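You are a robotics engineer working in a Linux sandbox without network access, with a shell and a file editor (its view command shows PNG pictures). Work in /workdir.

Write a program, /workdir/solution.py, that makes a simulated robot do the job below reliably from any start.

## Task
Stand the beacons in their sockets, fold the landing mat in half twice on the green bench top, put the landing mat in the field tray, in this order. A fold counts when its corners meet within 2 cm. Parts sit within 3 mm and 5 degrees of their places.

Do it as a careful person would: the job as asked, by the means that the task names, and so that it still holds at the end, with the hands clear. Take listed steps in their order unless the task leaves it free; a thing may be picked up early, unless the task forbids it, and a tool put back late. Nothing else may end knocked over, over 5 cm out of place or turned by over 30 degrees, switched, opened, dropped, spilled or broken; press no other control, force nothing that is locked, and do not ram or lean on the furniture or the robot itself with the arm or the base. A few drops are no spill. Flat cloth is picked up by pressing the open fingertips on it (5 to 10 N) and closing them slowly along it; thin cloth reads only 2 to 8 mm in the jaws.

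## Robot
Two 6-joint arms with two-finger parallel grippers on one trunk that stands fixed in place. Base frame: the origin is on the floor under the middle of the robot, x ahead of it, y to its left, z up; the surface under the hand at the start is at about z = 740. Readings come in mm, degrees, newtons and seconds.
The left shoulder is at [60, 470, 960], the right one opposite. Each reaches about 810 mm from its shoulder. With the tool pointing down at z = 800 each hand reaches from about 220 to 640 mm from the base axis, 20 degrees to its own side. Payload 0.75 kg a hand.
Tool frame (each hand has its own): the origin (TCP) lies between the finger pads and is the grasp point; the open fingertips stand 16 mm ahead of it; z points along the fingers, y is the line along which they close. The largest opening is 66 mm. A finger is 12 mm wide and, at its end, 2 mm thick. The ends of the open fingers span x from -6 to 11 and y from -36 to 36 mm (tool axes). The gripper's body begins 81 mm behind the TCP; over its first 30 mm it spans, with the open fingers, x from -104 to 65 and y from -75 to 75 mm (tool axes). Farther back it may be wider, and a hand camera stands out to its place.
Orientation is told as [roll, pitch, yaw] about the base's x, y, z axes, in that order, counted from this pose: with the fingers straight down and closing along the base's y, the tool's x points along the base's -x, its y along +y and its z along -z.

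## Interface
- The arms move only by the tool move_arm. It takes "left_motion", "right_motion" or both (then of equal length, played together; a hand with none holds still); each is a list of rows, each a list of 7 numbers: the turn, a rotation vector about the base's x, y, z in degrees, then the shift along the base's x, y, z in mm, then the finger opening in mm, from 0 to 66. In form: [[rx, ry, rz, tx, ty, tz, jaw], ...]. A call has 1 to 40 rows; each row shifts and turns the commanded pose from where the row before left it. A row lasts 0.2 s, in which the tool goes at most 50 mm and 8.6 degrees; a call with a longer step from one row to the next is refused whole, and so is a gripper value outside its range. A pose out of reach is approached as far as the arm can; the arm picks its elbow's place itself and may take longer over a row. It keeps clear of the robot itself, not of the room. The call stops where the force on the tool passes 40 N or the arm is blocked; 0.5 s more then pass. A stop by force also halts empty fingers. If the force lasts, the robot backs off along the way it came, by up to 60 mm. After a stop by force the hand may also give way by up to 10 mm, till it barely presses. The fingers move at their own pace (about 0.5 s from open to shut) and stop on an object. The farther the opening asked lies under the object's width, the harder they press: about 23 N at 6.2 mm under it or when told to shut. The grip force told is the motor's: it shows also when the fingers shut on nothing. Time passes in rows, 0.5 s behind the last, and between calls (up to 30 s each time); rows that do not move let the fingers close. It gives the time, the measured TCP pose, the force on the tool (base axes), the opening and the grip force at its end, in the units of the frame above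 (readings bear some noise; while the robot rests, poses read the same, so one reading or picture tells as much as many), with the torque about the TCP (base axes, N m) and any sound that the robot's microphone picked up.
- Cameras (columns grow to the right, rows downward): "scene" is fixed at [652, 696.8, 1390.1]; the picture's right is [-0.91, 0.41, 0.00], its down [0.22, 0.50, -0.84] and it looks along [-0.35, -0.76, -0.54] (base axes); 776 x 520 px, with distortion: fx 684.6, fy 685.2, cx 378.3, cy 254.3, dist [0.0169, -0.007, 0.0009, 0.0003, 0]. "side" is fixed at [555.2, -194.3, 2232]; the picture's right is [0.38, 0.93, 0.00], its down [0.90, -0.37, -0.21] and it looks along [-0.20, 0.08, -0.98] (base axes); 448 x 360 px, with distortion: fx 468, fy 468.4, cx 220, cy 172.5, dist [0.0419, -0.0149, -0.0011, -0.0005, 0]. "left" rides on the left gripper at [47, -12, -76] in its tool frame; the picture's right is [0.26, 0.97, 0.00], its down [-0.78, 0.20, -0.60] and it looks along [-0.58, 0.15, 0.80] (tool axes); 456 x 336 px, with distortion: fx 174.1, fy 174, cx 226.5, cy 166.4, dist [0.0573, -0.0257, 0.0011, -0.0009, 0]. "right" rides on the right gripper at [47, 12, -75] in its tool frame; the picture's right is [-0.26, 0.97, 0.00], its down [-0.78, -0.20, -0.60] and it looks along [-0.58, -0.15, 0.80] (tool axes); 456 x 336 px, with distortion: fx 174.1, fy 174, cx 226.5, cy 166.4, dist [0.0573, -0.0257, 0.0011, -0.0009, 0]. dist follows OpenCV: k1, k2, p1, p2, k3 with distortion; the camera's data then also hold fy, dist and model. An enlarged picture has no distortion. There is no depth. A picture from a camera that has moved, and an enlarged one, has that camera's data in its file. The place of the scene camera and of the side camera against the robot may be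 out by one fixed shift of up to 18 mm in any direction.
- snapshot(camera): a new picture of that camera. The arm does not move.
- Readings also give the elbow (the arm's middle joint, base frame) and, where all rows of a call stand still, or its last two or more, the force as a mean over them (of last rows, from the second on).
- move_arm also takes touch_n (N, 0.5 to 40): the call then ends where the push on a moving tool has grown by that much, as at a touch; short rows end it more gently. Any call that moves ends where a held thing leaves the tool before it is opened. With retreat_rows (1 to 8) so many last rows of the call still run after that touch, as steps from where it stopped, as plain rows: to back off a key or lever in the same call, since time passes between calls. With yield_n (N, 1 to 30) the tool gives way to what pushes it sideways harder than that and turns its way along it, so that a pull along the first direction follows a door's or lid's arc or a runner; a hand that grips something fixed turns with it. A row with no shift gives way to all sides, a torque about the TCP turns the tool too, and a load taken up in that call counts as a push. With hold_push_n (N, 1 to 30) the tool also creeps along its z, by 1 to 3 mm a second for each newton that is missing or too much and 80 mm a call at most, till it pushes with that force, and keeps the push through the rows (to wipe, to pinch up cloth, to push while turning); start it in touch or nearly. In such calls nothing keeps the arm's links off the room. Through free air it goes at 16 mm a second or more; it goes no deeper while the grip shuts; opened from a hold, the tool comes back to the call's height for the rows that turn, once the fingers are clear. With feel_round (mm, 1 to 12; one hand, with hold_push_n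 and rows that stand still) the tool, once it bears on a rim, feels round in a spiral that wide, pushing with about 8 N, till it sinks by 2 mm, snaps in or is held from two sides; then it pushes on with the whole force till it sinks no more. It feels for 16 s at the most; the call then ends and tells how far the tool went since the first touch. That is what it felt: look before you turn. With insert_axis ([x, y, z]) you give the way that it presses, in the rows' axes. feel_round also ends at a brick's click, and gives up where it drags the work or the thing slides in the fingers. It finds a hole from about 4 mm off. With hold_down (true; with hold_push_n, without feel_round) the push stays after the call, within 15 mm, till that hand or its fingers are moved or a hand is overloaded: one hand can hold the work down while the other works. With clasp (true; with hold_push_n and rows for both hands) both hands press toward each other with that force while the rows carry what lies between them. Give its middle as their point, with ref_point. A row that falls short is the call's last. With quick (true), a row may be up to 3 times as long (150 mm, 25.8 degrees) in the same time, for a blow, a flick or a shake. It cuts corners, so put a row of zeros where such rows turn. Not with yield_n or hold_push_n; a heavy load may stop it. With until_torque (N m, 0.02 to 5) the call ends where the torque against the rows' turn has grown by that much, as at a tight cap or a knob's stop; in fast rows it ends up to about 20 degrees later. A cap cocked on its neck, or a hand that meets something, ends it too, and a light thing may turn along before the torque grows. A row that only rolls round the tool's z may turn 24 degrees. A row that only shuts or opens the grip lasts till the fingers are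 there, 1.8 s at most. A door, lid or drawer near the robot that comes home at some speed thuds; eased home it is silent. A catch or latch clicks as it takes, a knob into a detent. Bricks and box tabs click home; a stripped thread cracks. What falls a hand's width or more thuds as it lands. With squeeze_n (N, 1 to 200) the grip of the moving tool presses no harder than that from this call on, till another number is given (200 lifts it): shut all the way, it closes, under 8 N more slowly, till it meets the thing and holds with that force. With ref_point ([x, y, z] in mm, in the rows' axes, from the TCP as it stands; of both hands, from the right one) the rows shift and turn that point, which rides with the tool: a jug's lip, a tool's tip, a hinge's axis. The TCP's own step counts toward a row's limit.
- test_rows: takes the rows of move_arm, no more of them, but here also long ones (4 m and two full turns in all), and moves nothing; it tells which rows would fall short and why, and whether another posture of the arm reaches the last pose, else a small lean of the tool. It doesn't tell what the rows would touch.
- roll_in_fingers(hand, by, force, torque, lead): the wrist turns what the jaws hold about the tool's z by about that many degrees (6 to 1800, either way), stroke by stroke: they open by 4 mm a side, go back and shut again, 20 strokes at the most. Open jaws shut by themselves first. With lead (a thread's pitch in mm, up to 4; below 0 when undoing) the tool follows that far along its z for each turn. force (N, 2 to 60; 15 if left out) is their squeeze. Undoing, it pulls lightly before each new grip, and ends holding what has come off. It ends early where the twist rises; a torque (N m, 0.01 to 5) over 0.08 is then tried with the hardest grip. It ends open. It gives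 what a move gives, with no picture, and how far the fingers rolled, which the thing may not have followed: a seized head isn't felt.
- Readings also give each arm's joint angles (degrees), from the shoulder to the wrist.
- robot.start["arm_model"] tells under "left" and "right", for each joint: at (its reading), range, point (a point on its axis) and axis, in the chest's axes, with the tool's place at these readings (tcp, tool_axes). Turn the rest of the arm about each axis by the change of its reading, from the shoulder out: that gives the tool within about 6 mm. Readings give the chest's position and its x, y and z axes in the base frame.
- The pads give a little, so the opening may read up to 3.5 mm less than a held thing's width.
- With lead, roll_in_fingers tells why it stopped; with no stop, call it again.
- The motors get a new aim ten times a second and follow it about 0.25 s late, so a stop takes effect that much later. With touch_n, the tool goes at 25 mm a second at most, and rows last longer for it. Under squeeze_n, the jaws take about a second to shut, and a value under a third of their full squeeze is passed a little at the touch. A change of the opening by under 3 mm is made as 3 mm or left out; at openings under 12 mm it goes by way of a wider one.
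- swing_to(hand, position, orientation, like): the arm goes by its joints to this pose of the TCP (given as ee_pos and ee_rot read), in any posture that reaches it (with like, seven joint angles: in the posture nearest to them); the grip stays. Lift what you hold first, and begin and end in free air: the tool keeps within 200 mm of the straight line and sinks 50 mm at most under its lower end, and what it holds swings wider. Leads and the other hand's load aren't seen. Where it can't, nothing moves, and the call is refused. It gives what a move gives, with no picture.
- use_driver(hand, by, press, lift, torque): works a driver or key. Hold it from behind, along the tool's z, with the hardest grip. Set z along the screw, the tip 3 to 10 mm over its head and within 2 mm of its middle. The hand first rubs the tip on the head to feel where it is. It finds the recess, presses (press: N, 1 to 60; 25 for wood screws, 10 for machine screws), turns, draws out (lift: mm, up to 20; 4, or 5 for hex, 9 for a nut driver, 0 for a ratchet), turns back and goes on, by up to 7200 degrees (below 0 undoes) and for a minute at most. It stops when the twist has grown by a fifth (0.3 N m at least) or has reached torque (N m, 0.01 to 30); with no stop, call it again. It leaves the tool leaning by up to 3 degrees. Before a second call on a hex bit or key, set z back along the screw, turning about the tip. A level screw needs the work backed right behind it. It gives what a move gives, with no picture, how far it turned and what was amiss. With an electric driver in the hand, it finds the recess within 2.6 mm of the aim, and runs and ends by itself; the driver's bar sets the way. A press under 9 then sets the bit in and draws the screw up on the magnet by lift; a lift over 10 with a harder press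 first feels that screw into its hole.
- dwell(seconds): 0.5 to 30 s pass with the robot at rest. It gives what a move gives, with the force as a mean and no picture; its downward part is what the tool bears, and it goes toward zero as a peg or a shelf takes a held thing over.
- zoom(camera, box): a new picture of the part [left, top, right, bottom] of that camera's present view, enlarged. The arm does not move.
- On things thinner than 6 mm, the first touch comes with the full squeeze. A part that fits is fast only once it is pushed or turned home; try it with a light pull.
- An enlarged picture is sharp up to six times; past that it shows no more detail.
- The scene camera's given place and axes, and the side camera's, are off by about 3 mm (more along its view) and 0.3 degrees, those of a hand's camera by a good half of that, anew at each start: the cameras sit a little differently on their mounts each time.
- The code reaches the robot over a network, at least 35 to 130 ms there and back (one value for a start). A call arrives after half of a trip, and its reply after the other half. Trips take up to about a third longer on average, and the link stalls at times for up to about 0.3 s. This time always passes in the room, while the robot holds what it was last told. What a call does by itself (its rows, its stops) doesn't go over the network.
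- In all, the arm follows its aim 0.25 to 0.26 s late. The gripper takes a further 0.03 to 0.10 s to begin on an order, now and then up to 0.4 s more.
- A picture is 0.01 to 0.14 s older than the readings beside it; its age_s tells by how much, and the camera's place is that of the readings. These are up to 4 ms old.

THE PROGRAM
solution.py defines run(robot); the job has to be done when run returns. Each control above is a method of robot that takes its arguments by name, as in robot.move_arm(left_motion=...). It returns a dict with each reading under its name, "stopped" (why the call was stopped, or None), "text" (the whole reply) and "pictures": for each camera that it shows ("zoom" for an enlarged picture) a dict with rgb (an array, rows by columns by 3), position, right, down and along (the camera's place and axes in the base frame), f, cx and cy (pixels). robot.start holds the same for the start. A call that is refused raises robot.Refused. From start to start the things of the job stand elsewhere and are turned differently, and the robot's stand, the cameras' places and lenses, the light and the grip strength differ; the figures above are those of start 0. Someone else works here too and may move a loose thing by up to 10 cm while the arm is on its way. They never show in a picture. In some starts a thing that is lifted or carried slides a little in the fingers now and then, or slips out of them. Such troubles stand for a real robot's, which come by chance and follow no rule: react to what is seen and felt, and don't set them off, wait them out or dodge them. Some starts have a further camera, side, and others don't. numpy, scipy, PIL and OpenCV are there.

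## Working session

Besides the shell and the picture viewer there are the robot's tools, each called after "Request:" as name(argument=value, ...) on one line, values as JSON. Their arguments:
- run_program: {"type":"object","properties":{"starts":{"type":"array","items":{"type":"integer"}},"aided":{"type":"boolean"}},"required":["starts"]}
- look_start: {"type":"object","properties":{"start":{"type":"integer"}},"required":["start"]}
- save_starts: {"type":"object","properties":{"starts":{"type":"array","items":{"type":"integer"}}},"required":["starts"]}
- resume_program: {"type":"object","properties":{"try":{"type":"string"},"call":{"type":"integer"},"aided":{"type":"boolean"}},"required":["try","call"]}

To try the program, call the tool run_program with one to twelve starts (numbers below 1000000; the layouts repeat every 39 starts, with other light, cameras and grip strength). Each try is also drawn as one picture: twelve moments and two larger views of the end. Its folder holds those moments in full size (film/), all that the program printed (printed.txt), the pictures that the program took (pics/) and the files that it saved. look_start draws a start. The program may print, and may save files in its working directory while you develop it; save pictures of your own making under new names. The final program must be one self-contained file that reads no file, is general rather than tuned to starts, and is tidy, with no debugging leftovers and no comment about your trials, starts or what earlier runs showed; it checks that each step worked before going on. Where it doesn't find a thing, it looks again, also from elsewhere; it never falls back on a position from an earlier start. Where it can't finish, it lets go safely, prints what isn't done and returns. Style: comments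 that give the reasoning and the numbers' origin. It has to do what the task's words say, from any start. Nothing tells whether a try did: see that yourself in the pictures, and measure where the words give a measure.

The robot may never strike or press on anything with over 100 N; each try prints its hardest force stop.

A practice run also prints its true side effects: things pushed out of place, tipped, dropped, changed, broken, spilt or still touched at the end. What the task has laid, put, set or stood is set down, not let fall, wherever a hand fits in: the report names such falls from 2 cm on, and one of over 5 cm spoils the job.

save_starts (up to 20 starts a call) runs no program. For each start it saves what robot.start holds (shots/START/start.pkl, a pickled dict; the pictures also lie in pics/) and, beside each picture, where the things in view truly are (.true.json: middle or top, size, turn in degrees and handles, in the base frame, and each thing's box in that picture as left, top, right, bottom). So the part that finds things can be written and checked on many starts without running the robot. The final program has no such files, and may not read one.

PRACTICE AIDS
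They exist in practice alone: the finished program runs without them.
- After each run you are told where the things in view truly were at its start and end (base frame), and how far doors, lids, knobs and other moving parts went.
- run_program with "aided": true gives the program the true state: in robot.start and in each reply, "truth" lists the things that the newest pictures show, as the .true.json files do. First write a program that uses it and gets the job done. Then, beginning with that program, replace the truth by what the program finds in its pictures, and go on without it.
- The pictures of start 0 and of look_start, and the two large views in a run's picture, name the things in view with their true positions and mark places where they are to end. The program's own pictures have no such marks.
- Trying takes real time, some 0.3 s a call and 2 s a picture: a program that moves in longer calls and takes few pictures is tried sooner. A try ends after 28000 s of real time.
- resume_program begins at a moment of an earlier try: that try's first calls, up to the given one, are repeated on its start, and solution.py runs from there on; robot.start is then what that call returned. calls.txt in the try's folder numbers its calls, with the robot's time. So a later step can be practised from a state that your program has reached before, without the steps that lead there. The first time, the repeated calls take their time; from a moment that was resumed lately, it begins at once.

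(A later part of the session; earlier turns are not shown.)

```bash
cd /workdir && for s in 1 17 3 6 7 20 11 14 16 19 24 33; do f=runs/030_start$s/log.txt; [ -f $f ] && { echo "030 $s $(grep ^VAR $f)"; grep -E "^(FOLD1|  EASED|F2=|IN=)" $f | cut -c1-135; grep -E "^BEFORE" $f | tail -1 | cut -c1-150; }; done
```

```text
030 1 VAR inset 13.0 low 9 jaws2 66.0 second (11, 14, 40) over 58
030 17 VAR inset 13.0 low 4 jaws2 66.0 second (6, 22, 54) over 58
FOLD1 err [-1, -1, 1] [13, 15, 11] open 0.44
  EASED [[-5, 278, 2], [14, -2, 38], [4, -3, 20], [-9, 281, 0]] tips [414, -73, 20] spread 287
F2= [[1, -1, 2], [8, 15, 1], [-9, -5, 15], [-1, -8, 0]] at [419, 99] spread 30 flat 26 open 0.19
IN= [[-25, 7, 6], [20, 14, 13], [10, -15, 16], [-4, -6, 4]] at [477, -422] spread 46 flat 46 open 0.15
BEFORE [[419, 62, 2], [419, 30, 25], [407, 33, 7], [416, 59, 0]] tips [[277, 28, 4], [401, 35, 4]] far 28 open 0.19
030 3 VAR inset 13.0 low 9 jaws2 66.0 second (9, 3, 0) over 44
FOLD1 err [3, -4, 6] [9, 12, 6] open 0.45
  EASED [[-7, 274, 7], [11, -1, 44], [3, 2, 22], [-9, 276, 0]] tips [459, -67, 21] spread 281
F2= [[8, -13, 1], [-8, 27, 9], [-7, 2, 15], [8, -15, 0]] at [433, 93] spread 46 flat 45 open 0.21
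IN= [[-21, 5, 4], [19, 11, 4], [20, -9, 16], [-18, -7, 4]] at [467, -422] spread 44 flat 42 open 0.17
BEFORE [[439, 79, 0], [443, 64, 32], [434, 77, 15], [441, 77, 0]] tips [[302, 64, 7], [426, 78, 9]] far 16 open 0.17
030 6 VAR inset 13.0 low 4 jaws2 56.0 second (11, 14, 40) over 44
FOLD1 err [-2, -9, 2] [-5, 0, 1] open 0.43
  EASED [[-57, 277, 2], [-5, -4, 27], [13, -2, 21], [-50, 286, 0]] tips [432, -81, 17] spread 296
F2= [[-26, 13, 0], [14, -8, 4], [28, -15, 9], [-15, 10, 0]] at [401, 72] spread 61 flat 60 open 0.2
IN= [[-25, 5, 5], [8, -1, 8], [29, -14, 15], [-12, 10, 4]] at [473, -417] spread 59 flat 58 open 0.17
BEFORE [[375, 72, 6], [417, 27, 22], [436, 30, 17], [382, 74, 0]] tips [[291, 19, 10], [423, 33, 13]] far 71 open 0.19
030 7 VAR inset 13.0 low 9 jaws2 56.0 second (6, 22, 54) over 58
FOLD1 err [-2, -11, 7] [0, 16, 5] open 0.45
  EASED [[-7, 279, 1], [6, -2, 32], [17, -2, 27], [-2, 288, 0]] tips [441, -75, 21] spread 292
F2= [[2, -2, 1], [-10, 1, 3], [3, 1, 8], [6, 1, 0]] at [423, 61] spread 16 flat 16 open 0.19
IN= [[4, -2, 5], [-9, 0, 5], [5, -4, 15], [-1, 7, 4]] at [494, -408] spread 18 flat 15 open 0.18
BEFORE [[424, 60, 1], [416, 37, 17], [427, 38, 11], [428, 63, 0]] tips [[286, 35, 12], [409, 42, 7]] far 27 open 0.19
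030 20 VAR inset 13.0 low 4 jaws2 56.0 second (9, 3, 0) over 58
FOLD1 err [-7, -5, 11] [-18, 0, 6] open 0.46
  EASED [[-3, 287, 11], [1, -2, 24], [14, -1, 24], [5, 291, 0]] tips [435, -81, 19] spread 293
F2= [[4, -6, 1], [-16, 6, 16], [3, 7, 11], [9, -6, 0]] at [429, 85] spread 32 flat 28 open 0.22
IN= [[-8, -4, 4], [-10, 9, 17], [9, 5, 13], [9, -11, 4]] at [492, -452] spread 31 flat 28 open 0.2
BEFORE [[434, 84, 2], [419, 81, 8], [432, 82, 8], [438, 84, 0]] tips [[294, 71, 8], [421, 81, 8]] far 10 open 0.2
030 11 VAR inset 9.0 low 9 jaws2 66.0 second (11, 14, 40) over 44
FOLD1 err [1, -5, 1] [-5, 6, 13] open 0.47
  EASED [[-8, 272, 1], [15, 0, 34], [12, 1, 20], [-9, 277, 0]] tips [454, -72, 21] spread 281
F2= [[5, -4, 1], [-6, 10, 9], [-7, -3, 15], [7, -3, 0]] at [420, 68] spread 21 flat 18 open 0.2
IN= [[-6, 11, 4], [2, 16, 9], [18, -16, 18], [-15, -10, 4]] at [440, -378] spread 39 flat 36 open 0.16
BEFORE [[423, 64, 1], [419, 48, 18], [415, 53, 5], [425, 65, 0]] tips [[282, 23, 50], [406, 52, 7]] far 16 open 0.18
030 14 VAR inset 9.0 low 4 jaws2 66.0 second (6, 22, 54) over 44
FOLD1 err [17, -7, 0] [15, 15, 8] open 0.46
  EASED [[-25, 286, 0], [-3, -1, 42], [-11, -25, 0], [-31, 291, 0]] tips [432, -84, 19] spread 317
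F2= [[16, 14, 0], [-3, 12, 16], [-16, -36, 2], [4, 10, 0]] at [381, 72] spread 59 flat 59 open 0.2
IN= [[-6, 25, 4], [10, 3, 18], [-2, -37, 9], [-2, 9, 4]] at [427, -446] spread 62 flat 62 open 0.17
BEFORE [[395, 87, 0], [381, 46, 25], [358, 30, 2], [386, 84, 0]] tips [[254, 43, 27], [384, 57, 4]] far 60 open 0.2
030 16 VAR inset 9.0 low 9 jaws2 66.0 second (9, 3, 0) over 58
FOLD1 err [-5, -10, 4] [20, 8, 11] open 0.42
  EASED [[-20, 272, 4], [11, -4, 39], [-16, -59, 22], [-29, 290, 3]] tips [404, -68, 19] spread 350
F2= [[21, 6, 4], [6, 50, 5], [-39, -74, 25], [13, 17, 0]] at [367, 45] spread 133 flat 132 open 0.21
BEFORE [[391, 54, 4], [370, 54, 23], [319, -26, 29], [381, 69, 0]] tips [[240, 54, 19], [362, 66, 9]] far 116 open 0.18
030 19 VAR inset 9.0 low 4 jaws2 56.0 second (11, 14, 40) over 58
FOLD1 err [-2, -8, 3] [12, 9, 2] open 0.47
  EASED [[-4, 277, 5], [16, -2, 34], [7, -1, 20], [4, 284, 5]] tips [436, -80, 18] spread 287
F2= [[-8, -14, 1], [5, 30, 4], [4, 2, 8], [0, -19, 0]] at [433, 88] spread 50 flat 49 open 0.22
IN= [[-26, -1, 6], [-10, 44, 5], [39, -18, 7], [-3, -26, 4]] at [460, -393] spread 79 flat 79 open 0.21
BEFORE [[420, 64, 1], [430, 47, 14], [422, 54, 3], [430, 67, 0]] tips [[295, 52, 8], [413, 56, 0]] far 15 open 0.19
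030 24 VAR inset 9.0 low 9 jaws2 56.0 second (6, 22, 54) over 44
FOLD1 err [-2, -4, 7] [-17, 4, 1] open 0.45
  EASED [[-4, 290, 2], [4, -3, 43], [12, -2, 17], [5, 294, 0]] tips [408, -85, 17] spread 300
F2= [[-8, 25, 0], [-5, -33, 20], [7, -14, 5], [6, 22, 0]] at [405, 72] spread 62 flat 59 open 0.18
IN= [[-15, 19, 5], [8, -22, 39], [17, -18, 6], [-9, 21, 4]] at [479, -416] spread 59 flat 50 open 0.16
BEFORE [[397, 99, 0], [396, 50, 24], [405, 66, 2], [410, 96, 0]] tips [[265, 57, 21], [393, 69, 2]] far 30 open 0.18
030 33 VAR inset 9.0 low 4 jaws2 56.0 second (9, 3, 0) over 44
FOLD1 err [2, -13, 4] [22, 6, 5] open 0.39
  EASED [[-32, 291, 6], [4, -2, 33], [-7, -3, 19], [-26, 306, 0]] tips [400, -77, 19] spread 312
F2= [[11, -19, 5], [-14, 40, 0], [-12, -11, 6], [16, -10, 0]] at [358, 105] spread 64 flat 64 open 0.21
IN= [[12, -10, 9], [-32, 35, 10], [10, -11, 8], [9, -14, 4]] at [448, -393] spread 64 flat 64 open 0.19
BEFORE [[370, 85, 5], [359, 87, 21], [347, 91, 6], [374, 95, 0]] tips [[225, 94, 27], [356, 93, 8]] far 27 open 0.17
```

```bash
cd /workdir && for s in 16 19 7 14 33; do grep -E "^(F2 holds|  EASED)" runs/038_start$s/log.txt | cut -c1-150; done; python3 dev/kv.py 3 440 0 runs/037_start{1,3,7,11,16,24}/k*_RIDGE.pkl; ls runs/038_start16/pics | tail -22 | tr '\n' ' '
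```

```text
F2 holds [[323, -63], [463, -84]] 0 gap 47 true [[329, -69, 5], [322, -68, 0]]
  EASED [[-95, 297, 3], [-113, -27, 29], [-119, -26, 24], [-62, 296, 0]] tips [446, -63, 18] spread 328
F2 holds [[326, -61], [472, -68]] 0 gap 49 true [[332, -69, 3], [326, -65, 0]]
  EASED [[-115, 314, 5], [-107, -23, 3], [-114, -20, 0], [-113, 319, 6]] tips [460, -57, 19] spread 342
F2 holds [[306, -49], [465, -37]] 5 gap 46 true [[309, -52, 0], [382, -38, 0]]
  EASED [[-125, 288, 0], [-143, -46, 0], [-53, -25, 13], [-19, 292, 12]] tips [447, -11, 1] spread 360
F2 holds [[349, -12], [465, -31]] 10 gap 24 true [[356, -30, 0], [357, -31, 0]]
  EASED [[-119, 305, 0], [-63, -23, 0], [-54, -23, 1], [-26, 302, 21]] tips [450, -21, 18] spread 334
F2 holds [[315, -51], [461, -43]] 5 gap 53 true [[319, -56, 0], [376, 2, 3]]
  EASED [[-139, 311, 0], [-122, -27, 0], [-59, 20, 0], [-33, 319, 7]] tips [450, -34, 23] spread 357
226_right.json 226_right.png 230_zoom.json 230_zoom.png 231_zoom.json 231_zoom.png 232_left.json 232_left.png 235_left.json 235_left.png 240_zoom.json 240_zoom.png 241_zoom.json 241_zoom.png 242_left.json 242_left.png 248_zoom.json 248_zoom.png 249_zoom.json 249_zoom.png 250_left.json 250_left.png 
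```

```bash
cd /workdir && cat src/40_beacons.py; grep -vE "^  (TRUE)" runs/038_start24/log.txt | cut -c1-190 | head -90
```

```text
# ---------------------------------------------------------------- step 1: the beacons

BEACON_JAWS = 58.0     # 11 mm to spare each side, yet clear of a neighbour 70 mm away
SLIDE = 16.0           # a beacon that slides in the fingers catches again this much lower, by its round top
LOW_CARRY = TRAY_RIM + SLIDE + 3            # a carried foot clears the tray and the mat's ridge ...
HIGH_CARRY = BENCH + BEACON_HEIGHT + 22     # ... or also the standing beacons
RIGHTING_LEAN = -32.0  # a fallen beacon is taken at this lean and stands a quarter turn later: at
                       # both ends the hand's body clears the bench by 15 mm or more
DOWN = [0.0, 0.0, -1.0]


def distance_to_leg(point, a, b):
    share = np.clip((point - a) @ (b - a) / max((b - a) @ (b - a), 1e-9), 0, 1)
    return norm(point - a - share * (b - a))


class Beacons:
    """Takes the beacons to their sockets with the right hand, which alone reaches the tray."""

    def __init__(self, rig, room):
        self.rig, self.room = rig, room
        self.grip = np.zeros(3)     # the held beacon's foot in tool axes
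        self.lean = 0.0             # the hand's lean with that beacon upright
        self.width = 0.0            # the opening that goes with that grip
        self.unseen_slide = False
        self.others = []

    def free_sockets(self):
        return [socket for socket in self.room.tray.sockets
                if all(norm((foot - socket)[:2]) > 8 for foot in self.room.beacons)]

    def loose(self):
        return [foot for foot in self.room.beacons
                if all(norm((foot - socket)[:2]) > 8 for socket in self.room.tray.sockets)]

    def run(self):
        rig, room = self.rig, self.room
        for _ in range(14):
            room.look_at_beacons()
            if not self.free_sockets():
                return
            if not self.loose():
                raise Trouble("a beacon was not found")
            try:
                fallen = self.take(min(self.loose(), key=lambda p: norm(p[:2] - room.tray.origin)))
                if fallen:
                    self.pick_up(*fallen)
                elif self.lean > 20 or not self.seat():
                    self.set_aside()
            except Trouble as trouble:
                print("Trying again:", trouble)
                say("TROUBLE", trouble)  #DEV
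            self.let_go()
            rig.park(["right"])
            room.look_at_tray()
        raise Trouble("the beacons would not go into their sockets")

    def grasp_for(self, foot):
        """The most upright grasp within reach whose fingers keep clear of the other things."""
        def cost(heading, lean):
            pose = Pose(foot + GRIP_HEIGHT * UP, tool_axes(heading, lean))
            fingers = foot[:2] + np.outer([-42, -32, 32, 42], left_of(way(heading)))
            gap = min([norm(fingers - other[:2]).min() - BEACON_RADIUS for other in self.others] + [30.0])
            return (2 * abs(lean) + 0.1 * abs(heading) + 3 * (30 - gap) + 50 * self.room.tray.covers(fingers, 4).any()
                    + 50 * max(0, 20 - reach_to_spare("right", pose)) + 50 * max(0, 12 - stand_clearance(pose)))
        return min(itertools.product(range(-60, 91, 15), range(-30, 46, 5)), key=lambda c: cost(*c))

    def take(self, foot):
        """Come down in stages and look at each: the beacon may be moved while the hand is on its
        way. If it turns out to have fallen over, tell how it lies instead of taking it."""
        rig, room = self.rig, self.room
        self.others = [other for other in room.beacons if other is not foot]
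        heights, stage = (130.0, 50.0, 0.0), 0
        for _ in range(12):
            if stage == 0:
                heading, self.lean = self.grasp_for(foot)
                say('TAKE', rnd(foot), heading, self.lean)  #DEV
            goal = Pose(foot + (GRIP_HEIGHT + heights[stage]) * UP, tool_axes(heading, self.lean))
            if rig.go({"right": goal}, step=(48.0, 25.0, 12.0)[stage], jaws={"right": BEACON_JAWS}):
                raise Trouble("the hand met something on its way to a beacon")
            if stage:
                rig.settle({"right": goal}, within=(3.0, 2.0)[stage - 1], degrees=1.0, tries=2)
            view, _ = rig.hand_view("right", room.marks)
            fallen = stage == 0 and find_lying(view, foot, room.tray)
            if fallen:
                return fallen
            before = foot
            fits = (fit_dome(view, guess, 3.0) for guess in [before] + find_domes(view))
            foot = next((fit for fit in fits if fit is not None and norm(fit - before) < 130
                         and all(norm(fit - other) > 25 for other in self.others)), None)
            if foot is None:
                raise Trouble("the beacon is no longer where it stood")
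            off = rig.pose("right").R.T @ (foot + GRIP_HEIGHT * UP - rig.pose("right").p)
            if norm(foot - before) > (25, 10, 10)[stage]:
                rig.go({"right": rig.pose("right").shifted(max(heights[1] - heights[stage], 0) * UP)})
                stage = 0
            elif stage < 2:
                stage += 1
            elif (np.abs(off) < [3, 4, 3]).all():
                break
        else:
            raise Trouble("the hand did not come to rest round the beacon")
        self.shut_on(foot)
        return None

    def shut_on(self, foot):
        self.rig.play({"right": [(np.zeros(3), np.zeros(3), jaw) for jaw in (48, 42, 37, 25)]})
        pose = self.rig.pose("right")
        self.grip, self.width, self.unseen_slide = pose.R.T @ (foot - pose.p), self.rig.opening("right"), False
        self.check_hold()

    def pick_up(self, point, axis):
        """Stand a fallen beacon on the bench. If it lies awkwardly for that, only lay it down
        again where the next attempt will find it handy."""
        rig, room = self.rig, self.room
        spot = room.free_spot(room.tray.middle + [0, 200])
        off = wrap(heading_of(axis) - heading_of(point - SHOULDER["right"]))
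        pose = Pose(point, tool_axes(heading_of(axis), RIGHTING_LEAN))
        handy = abs(off) < 115 and reach_to_spare("right", pose) > 15 and stand_clearance(pose) > 10
        say('FALLEN', rnd(point), rnd(axis, 2), handy)  #DEV
        lean = RIGHTING_LEAN if handy else 0.0
        reverse = 180 * (not handy and abs(off) > 90)      # keeps the wrist off its end stop
        for height, step in ((70, 40.0), (35, 15.0), (3, 10.0)):
            goal = Pose(point + height * UP, reaching("right", point, tool_axes(heading_of(axis) + reverse, lean)).R)
            if rig.go({"right": goal}, step=step, jaws={"right": BEACON_JAWS - 6}):
                break
            if height == 70:    # it may have rolled on
                point, axis = find_lying(rig.hand_view("right", room.marks)[0], point, room.tray) or (point, axis)
            else:
                rig.settle({"right": goal}, within=3.0, degrees=2.0, tries=2)
        self.shut_on(point - GRIP_HEIGHT * at_height(axis, 0))
        rig.lift(["right"], 85)
        if handy:
            self.lean = 90 + RIGHTING_LEAN
            rig.go({"right": self.holding_at(at_height(spot, HIGH_CARRY))}, step=30.0)
            rig.go({"right": self.holding_at(spot + 14 * UP)}, step=12.0)
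        else:
            R = tool_axes(heading_of(spot - SHOULDER["right"]) + 80 - reverse)
            rig.follow({"right": [Pose(at_height(spot, z), R) for z in (HIGH_CARRY + 25, BENCH + 34)]}, step=20.0)
        self.check_hold()
        self.press_down(14)

    def check_hold(self):
        """The opening is steady to 0.3 mm; it narrows by 2 mm when the beacon slides."""
        opening = self.rig.opening("right")
        if abs(opening - 2 * DOME_RADIUS) > 5:
            raise Trouble("the beacon is not in the fingers")
        if opening < self.width - 1.2:
            self.grip = self.grip + SLIDE * tool_axes(0, self.lean).T @ DOWN
            self.width, self.unseen_slide = opening, True
            say('  SLID', opening)  #DEV

    def held_foot(self):
        pose = self.rig.pose("right")
        return pose.p + pose.R @ self.grip

    def holding_at(self, foot):
        """The pose that has the held beacon upright with its foot there."""
        R = tool_axes(heading_of(self.room.tray.ahead), self.lean)
        return Pose(foot - R @ self.grip, R)

    def carry(self, *places):
        """Lift and carry over the places, as low as what stands on the way allows."""
        stops = [self.held_foot()[:2]] + [place[:2] for place in places]
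        crowded = any(distance_to_leg(other[:2], a, b) < 65 for other in self.others for a, b in zip(stops, stops[1:]))
        z = HIGH_CARRY if crowded else LOW_CARRY
        for _ in range(3):      # the soft joints lag behind a lift
            if self.held_foot()[2] < z - 6:
                self.rig.go({"right": self.rig.pose("right").shifted((z - self.held_foot()[2]) * UP)}, step=20.0)
        self.check_hold()
        self.rig.follow({"right": [self.holding_at(at_height(place, z)) for place in places]}, step=30.0)
        self.check_hold()

    def look_at_load(self):
        """Find the held beacon anew (it may slide in the fingers); also tell whether the sockets
        are where they were."""
        self.check_hold()
        marks = self.room.marks
        view, fit = self.rig.hand_view("right", marks, self.held_foot() + BEACON)
        view.masks[AMBER] |= view.masks[YELLOW]      # the dome's rim mirrors the green bench
        fits = (fit_dome(view, self.held_foot() + off * UP, 3.0) for off in (0, -7, 7))
        foot = next((foot for foot in fits if foot is not None), None)
        if foot is not None:
            pose = self.rig.pose("right")
            self.grip, self.unseen_slide = pose.R.T @ (foot - pose.p), False
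        say('  grip', rnd(self.grip, 1))  #DEV
        return fit is not None and fit.met[marks[:, 6] == YELLOW].sum() >= 15

    def seat(self):
        """Stand the held beacon in the farthest free socket; tells whether it went in."""
        rig, room = self.rig, self.room
        for _ in range(3):
            socket = self.free_sockets()[0]
            say('SEAT', rnd(socket, 1))  #DEV
            self.carry(socket[:2] + 75 * room.tray.ahead, socket)
            if self.look_at_load():
                break
            rig.park(["right"])
            room.look_at_tray()
            room.look_at_beacons()
        else:
            return False
        aim = socket[:2]
        for attempt in range(4):
            if self.unseen_slide or (attempt and self.grip[2] > GRIP_HEIGHT + 7):      # held by its top, it pivots
                return False
            rig.settle({"right": self.holding_at(at_height(aim, TRAY_RIM + 18))}, within=3.0, degrees=1.0, tries=2)
            self.sink_to(aim)
            if self.held_foot()[2] > SOCKET_TOP - 2:      # on the rim
                self.look_at_load()
                aim = aim - 0.5 * np.clip((self.held_foot() - socket)[:2], -3, 3)
                say('  RIM', rnd(self.held_foot() - socket, 1))  #DEV
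                if attempt < 2:
                    continue
                self.press_down(12, feel_round=3)
            for _ in range(2):
                if self.held_foot()[2] > TRAY_FLOOR + 2:
                    self.press_down(10)
            self.look_at_load()
            say('  SEATED?', rnd(self.held_foot() - socket, 1))  #DEV
            if self.held_foot()[2] < TRAY_FLOOR + 5:
                return True
        return False

    def sink_to(self, aim):
        """The bore leaves 1 mm all round, but whenever the wrist reverses, its friction tilts the
        hand by a degree, 4 mm at the foot. So the hand only ever sinks, and steers as it does."""
        free = None
        for height in (17, 12, 8, 5, 2.5, -4, -9):
            if height in (12, 5, 2.5):
                self.look_at_load()
            foot = self.held_foot()
            drop = np.clip(foot[2] - SOCKET_TOP - height, 1.5, 12 if height > 0 else 6.5)
            sideways = np.clip(aim - foot[:2], -0.8 * drop, 0.8 * drop) * (height > -9)
            self.rig.play({"right": [(np.zeros(3), at_height(sideways, -drop), self.rig.jaw["right"])]})
            say('   foot', rnd(self.held_foot() - at_height(aim, SOCKET_TOP), 1))  #DEV
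            force = self.rig.readings["right_force"][2]
            free = force if free is None else free
            if force > free + 14:      # more than the joints' friction: it bears on the ring
                break

    def press_down(self, rows, **options):
        self.rig.hold_still(["right"], rows, hold_push_n=7, insert_axis=DOWN, **options)

    def set_aside(self):
        """Stand the held beacon on the bench near the tray, to take it again with a fresh, upright grip."""
        spot = self.room.free_spot(self.room.tray.middle + [0, 200])
        self.carry(spot)
        self.rig.go({"right": self.holding_at(spot + 10 * UP)}, step=12.0)
        self.press_down(14)

    def let_go(self):
        rig = self.rig
        rig.play({"right": [(np.zeros(3), np.zeros(3), jaw) for jaw in (42, BEACON_JAWS)]})
        rig.go({"right": rig.pose("right").shifted(80 * UP)}, step=25.0)
VAR end (35, 110, 22) True 25 44.0
 1 t=4 l [233.8,622.6,1060.2] [-1.5,-0.5,-0.1] F[-4,-4,-4] o66.0 g0 | r [234.4,-621.1,1050.8] [0.5,-0.2,0.4] F[-4,3,-5] o66.0 g0   
  fit d1 scene [-0.1,0.1,0.1] [-6,-1,-1] sd[0.2,0.3,0.3,4,6,8] 278/407
  tray score 0.28
tray side [272.6, -447.8] 0.2
mat [[625, -31], [707, 178], [342, 279], [256, -45]] area 0.81 True
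frame [0, -3] [1, -3]
beacons [[504, -223, 740], [419, -143, 740], [363, -254, 740]]
TAKE [363, -254, 740] 0 0
 9 t=8 r [359.4,-263.3,908.5] [-0.9,0.2,-0.4] F[-6,-4,-1] o58.0 g0   
  fit d3 right [0.8,-2.4,0.8] [0,4,2] sd[0.3,0.3,0.4,2,1,1] 113/151
  lying? 0.00 0.41
  dome d4 [364.7, -253.6, 737.2] n 36 rms 0.36
 11 t=10 r [368.6,-247.1,828.0] [0.4,-1.0,0.1] F[2,2,3] o58.0 g0   
 12 t=10 r [366.2,-252.3,823.5] [0.3,-0.0,0.1] F[2,2,2] o58.0 g0   
  fit d4 right [0.3,0.1,0.2] [0,0,-1] sd[1.1,0.3,0.5,2,2,2] 39/42
  dome d5 [363.8, -253.8, 740.7] n 33 rms 0.31
 14 t=12 r [363.5,-256.2,778.3] [-0.0,0.3,-0.2] F[2,1,4] o58.0 g0   
 15 t=13 r [362.5,-255.8,776.0] [-0.1,0.4,-0.1] F[0,0,2] o58.0 g0   
 16 t=14 r [362.6,-255.5,776.0] [-0.1,0.4,0.0] F[-4,-4,2] o58.0 g0   
  fit d5 right_BAD [0.0,0.2,0.2] [0,0,0] sd[1.2,0.8,0.7,4,2,3] 19/19
  dome d6 [363.2, -254.0, 742.0] n 25 rms 0.44
 18 t=16 r [361.8,-254.6,775.7] [-0.5,0.1,-0.1] F[-2,-2,3] o33.8 g29   
SEAT [272.9, -519.8, 744.0]
 19 t=17 r [356.7,-258.0,807.3] [-1.5,1.5,-0.1] F[-2,-1,-5] o33.8 g28   
 20 t=18 r [357.2,-257.8,820.8] [-1.5,1.5,-0.1] F[-1,-1,-6] o33.8 g29   
  TEXT 12 rows: right joints allow a turn about the tool's z of: [170.0, -170.0] / stopped in row 8 (right hand): the held thing left the tool; the commanded pose is now the measured one
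 21 t=20 r [352.8,-480.2,829.6] [1.3,0.2,0.3] F[-2,-1,0] o25.0 g0  stopped in row 8 (right hand): the held thing left the tool; the commanded pose is now the measured one 
TROUBLE the beacon is not in the fingers
 22 t=22 r [353.2,-479.8,829.6] [1.4,0.1,0.1] F[3,0,1] o58.0 g0   
 23 t=23 r [349.0,-479.4,901.1] [1.5,1.2,0.2] F[0,1,-5] o58.0 g0   
 24 t=25 r [241.7,-625.9,1054.2] [0.9,-0.5,0.4] F[1,2,-5] o58.0 g0   
  tray score 0.28
tray side [272.5, -447.8] 0.2
beacons [[503, -223, 740], [420, -142, 740], [404, -538, 744]]
TAKE [404, -538, 744] 0 0
 28 t=27 r [397.0,-537.3,916.2] [-0.6,-0.1,-0.4] F[-7,1,-1] o58.0 g0   
  fit d6 right [-2.7,-0.0,-0.2] [0,-6,1] sd[0.4,0.7,0.7,3,2,1] 51/53
  lying? 0.78 1.10
FALLEN [402, -546, 762] [-0.78, -0.62] False
 32 t=30 r [409.0,-545.4,834.8] [-1.5,0.6,38.5] F[2,0,4] o52.0 g0   
  fit d7 right [0.0,0.0,-0.2] [0,-1,-1] sd[0.9,0.3,1.0,2,2,2] 28/35
  lying? 0.76 1.13
 34 t=31 r [403.2,-546.8,797.3] [0.3,0.1,35.9] F[3,1,4] o52.0 g0   
 35 t=32 r [412.1,-549.7,785.0] [-2.3,-2.1,35.4] F[-9,2,37] o51.0 g0   
 36 t=33 r [411.8,-549.2,785.1] [-2.2,-2.0,35.4] F[-4,2,4] o51.7 g0  stopped in row 1 (right hand): the force on the tool passed its limit at 44 N (the readings are from after the 
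 37 t=36 r [413.4,-550.3,786.4] [-2.4,-2.3,35.6] F[-2,0,6] o27.3 g19   
TROUBLE the beacon is not in the fingers
 38 t=38 r [413.7,-550.4,786.6] [-2.5,-2.3,35.6] F[1,0,-1] o58.0 g0   
 39 t=39 r [407.7,-548.9,855.4] [-1.2,-1.3,35.6] F[-2,1,-5] o58.0 g0   
 40 t=41 r [243.1,-624.7,1055.7] [0.3,-1.6,-0.1] F[0,0,-6] o58.0 g0   
  tray score 0.28
tray side [281.2, -450.2] 0.3
beacons [[503, -223, 740], [420, -142, 740], [421, -539, 744]]
TAKE [421, -539, 744] 0 0
 44 t=44 r [414.9,-540.7,917.5] [-0.9,-0.4,-0.3] F[-8,2,-1] o58.0 g0   
  fit d8 right [-0.0,0.1,0.2] [0,0,1] sd[0.3,0.7,0.6,3,2,1] 54/55
  lying? 0.75 1.10
FALLEN [420, -547, 762] [-0.82, -0.57] False
 48 t=46 r [426.6,-547.1,836.0] [-1.2,0.4,34.5] F[1,0,3] o52.0 g0   
  fit d9 right [0.2,0.0,0.0] [0,0,0] sd[1.0,0.4,1.1,3,2,3] 26/30
  lying? 0.75 1.16
 50 t=48 r [421.1,-547.1,796.6] [0.1,0.0,33.0] F[4,0,3] o52.0 g0   
 51 t=49 r [429.6,-550.6,785.8] [-2.0,-1.8,31.8] F[-8,3,35] o51.0 g0   
 52 t=50 r [430.9,-550.4,785.7] [-2.1,-2.1,31.9] F[0,1,1] o52.0 g0  stopped in row 1 (right hand): the force on the tool passed its limit at 52 N (the readings are from after the 
 53 t=52 r [430.4,-551.2,787.2] [-2.1,-2.0,31.7] F[-3,0,4] o27.6 g19   
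TROUBLE the beacon is not in the fingers
 54 t=54 r [431.5,-551.8,787.1] [-2.3,-2.1,31.7] F[3,-1,0] o58.0 g0   
 55 t=55 r [426.4,-550.0,854.4] [-1.0,-0.8,31.6] F[-1,0,-5] o58.0 g0   
 56 t=57 r [244.1,-625.0,1058.0] [0.2,-1.6,0.3] F[1,0,-4] o58.0 g0   
  tray score 0.28
tray side [290.2, -453.6] 0.6
beacons [[504, -223, 740], [420, -143, 740], [435, -542, 744]]
TAKE [435, -542, 744] 0 0
 60 t=60 r [426.8,-542.7,916.8] [-0.9,-0.5,-0.3] F[-8,1,-1] o58.0 g0   
  fit d10 right [-0.2,-0.0,0.0] [0,0,0] sd[0.4,0.7,0.7,3,2,1] 51/52
  lying? 0.76 1.15
FALLEN [434, -551, 762] [-0.88, -0.48] False
 64 t=62 r [441.3,-550.1,835.4] [-0.9,0.5,28.6] F[2,0,3] o52.0 g0   
  fit d11 right [0.2,0.0,-0.0] [0,0,0] sd[1.0,0.5,1.2,3,2,3] 24/27
  lying? 0.85 1.22
 66 t=63 r [434.9,-551.8,797.0] [-0.3,-0.5,25.6] F[3,0,3] o52.0 g0   
 67 t=64 r [439.9,-553.9,785.9] [-1.3,-1.7,24.8] F[-16,4,35] o51.0 g0   
 68 t=65 r [444.7,-555.4,784.8] [-2.0,-2.2,24.7] F[-10,3,25] o51.0 g0  stopped in row 1 (right hand): the force on the tool passed its limit at 47 N (the readings are from after the 
 69 t=68 r [443.5,-555.2,787.3] [-1.7,-2.2,24.9] F[7,-2,6] o27.0 g14   
TROUBLE the beacon is not in the fingers
 70 t=70 r [442.5,-555.0,787.5] [-1.5,-1.9,24.9] F[0,0,0] o58.0 g0   
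 71 t=72 r [436.8,-553.6,854.2] [-0.3,-0.4,24.9] F[-1,0,-6] o58.0 g0   
 72 t=74 r [242.8,-624.8,1058.4] [0.5,-1.3,-0.1] F[0,0,-5] o58.0 g0   
  tray score 0.28
```

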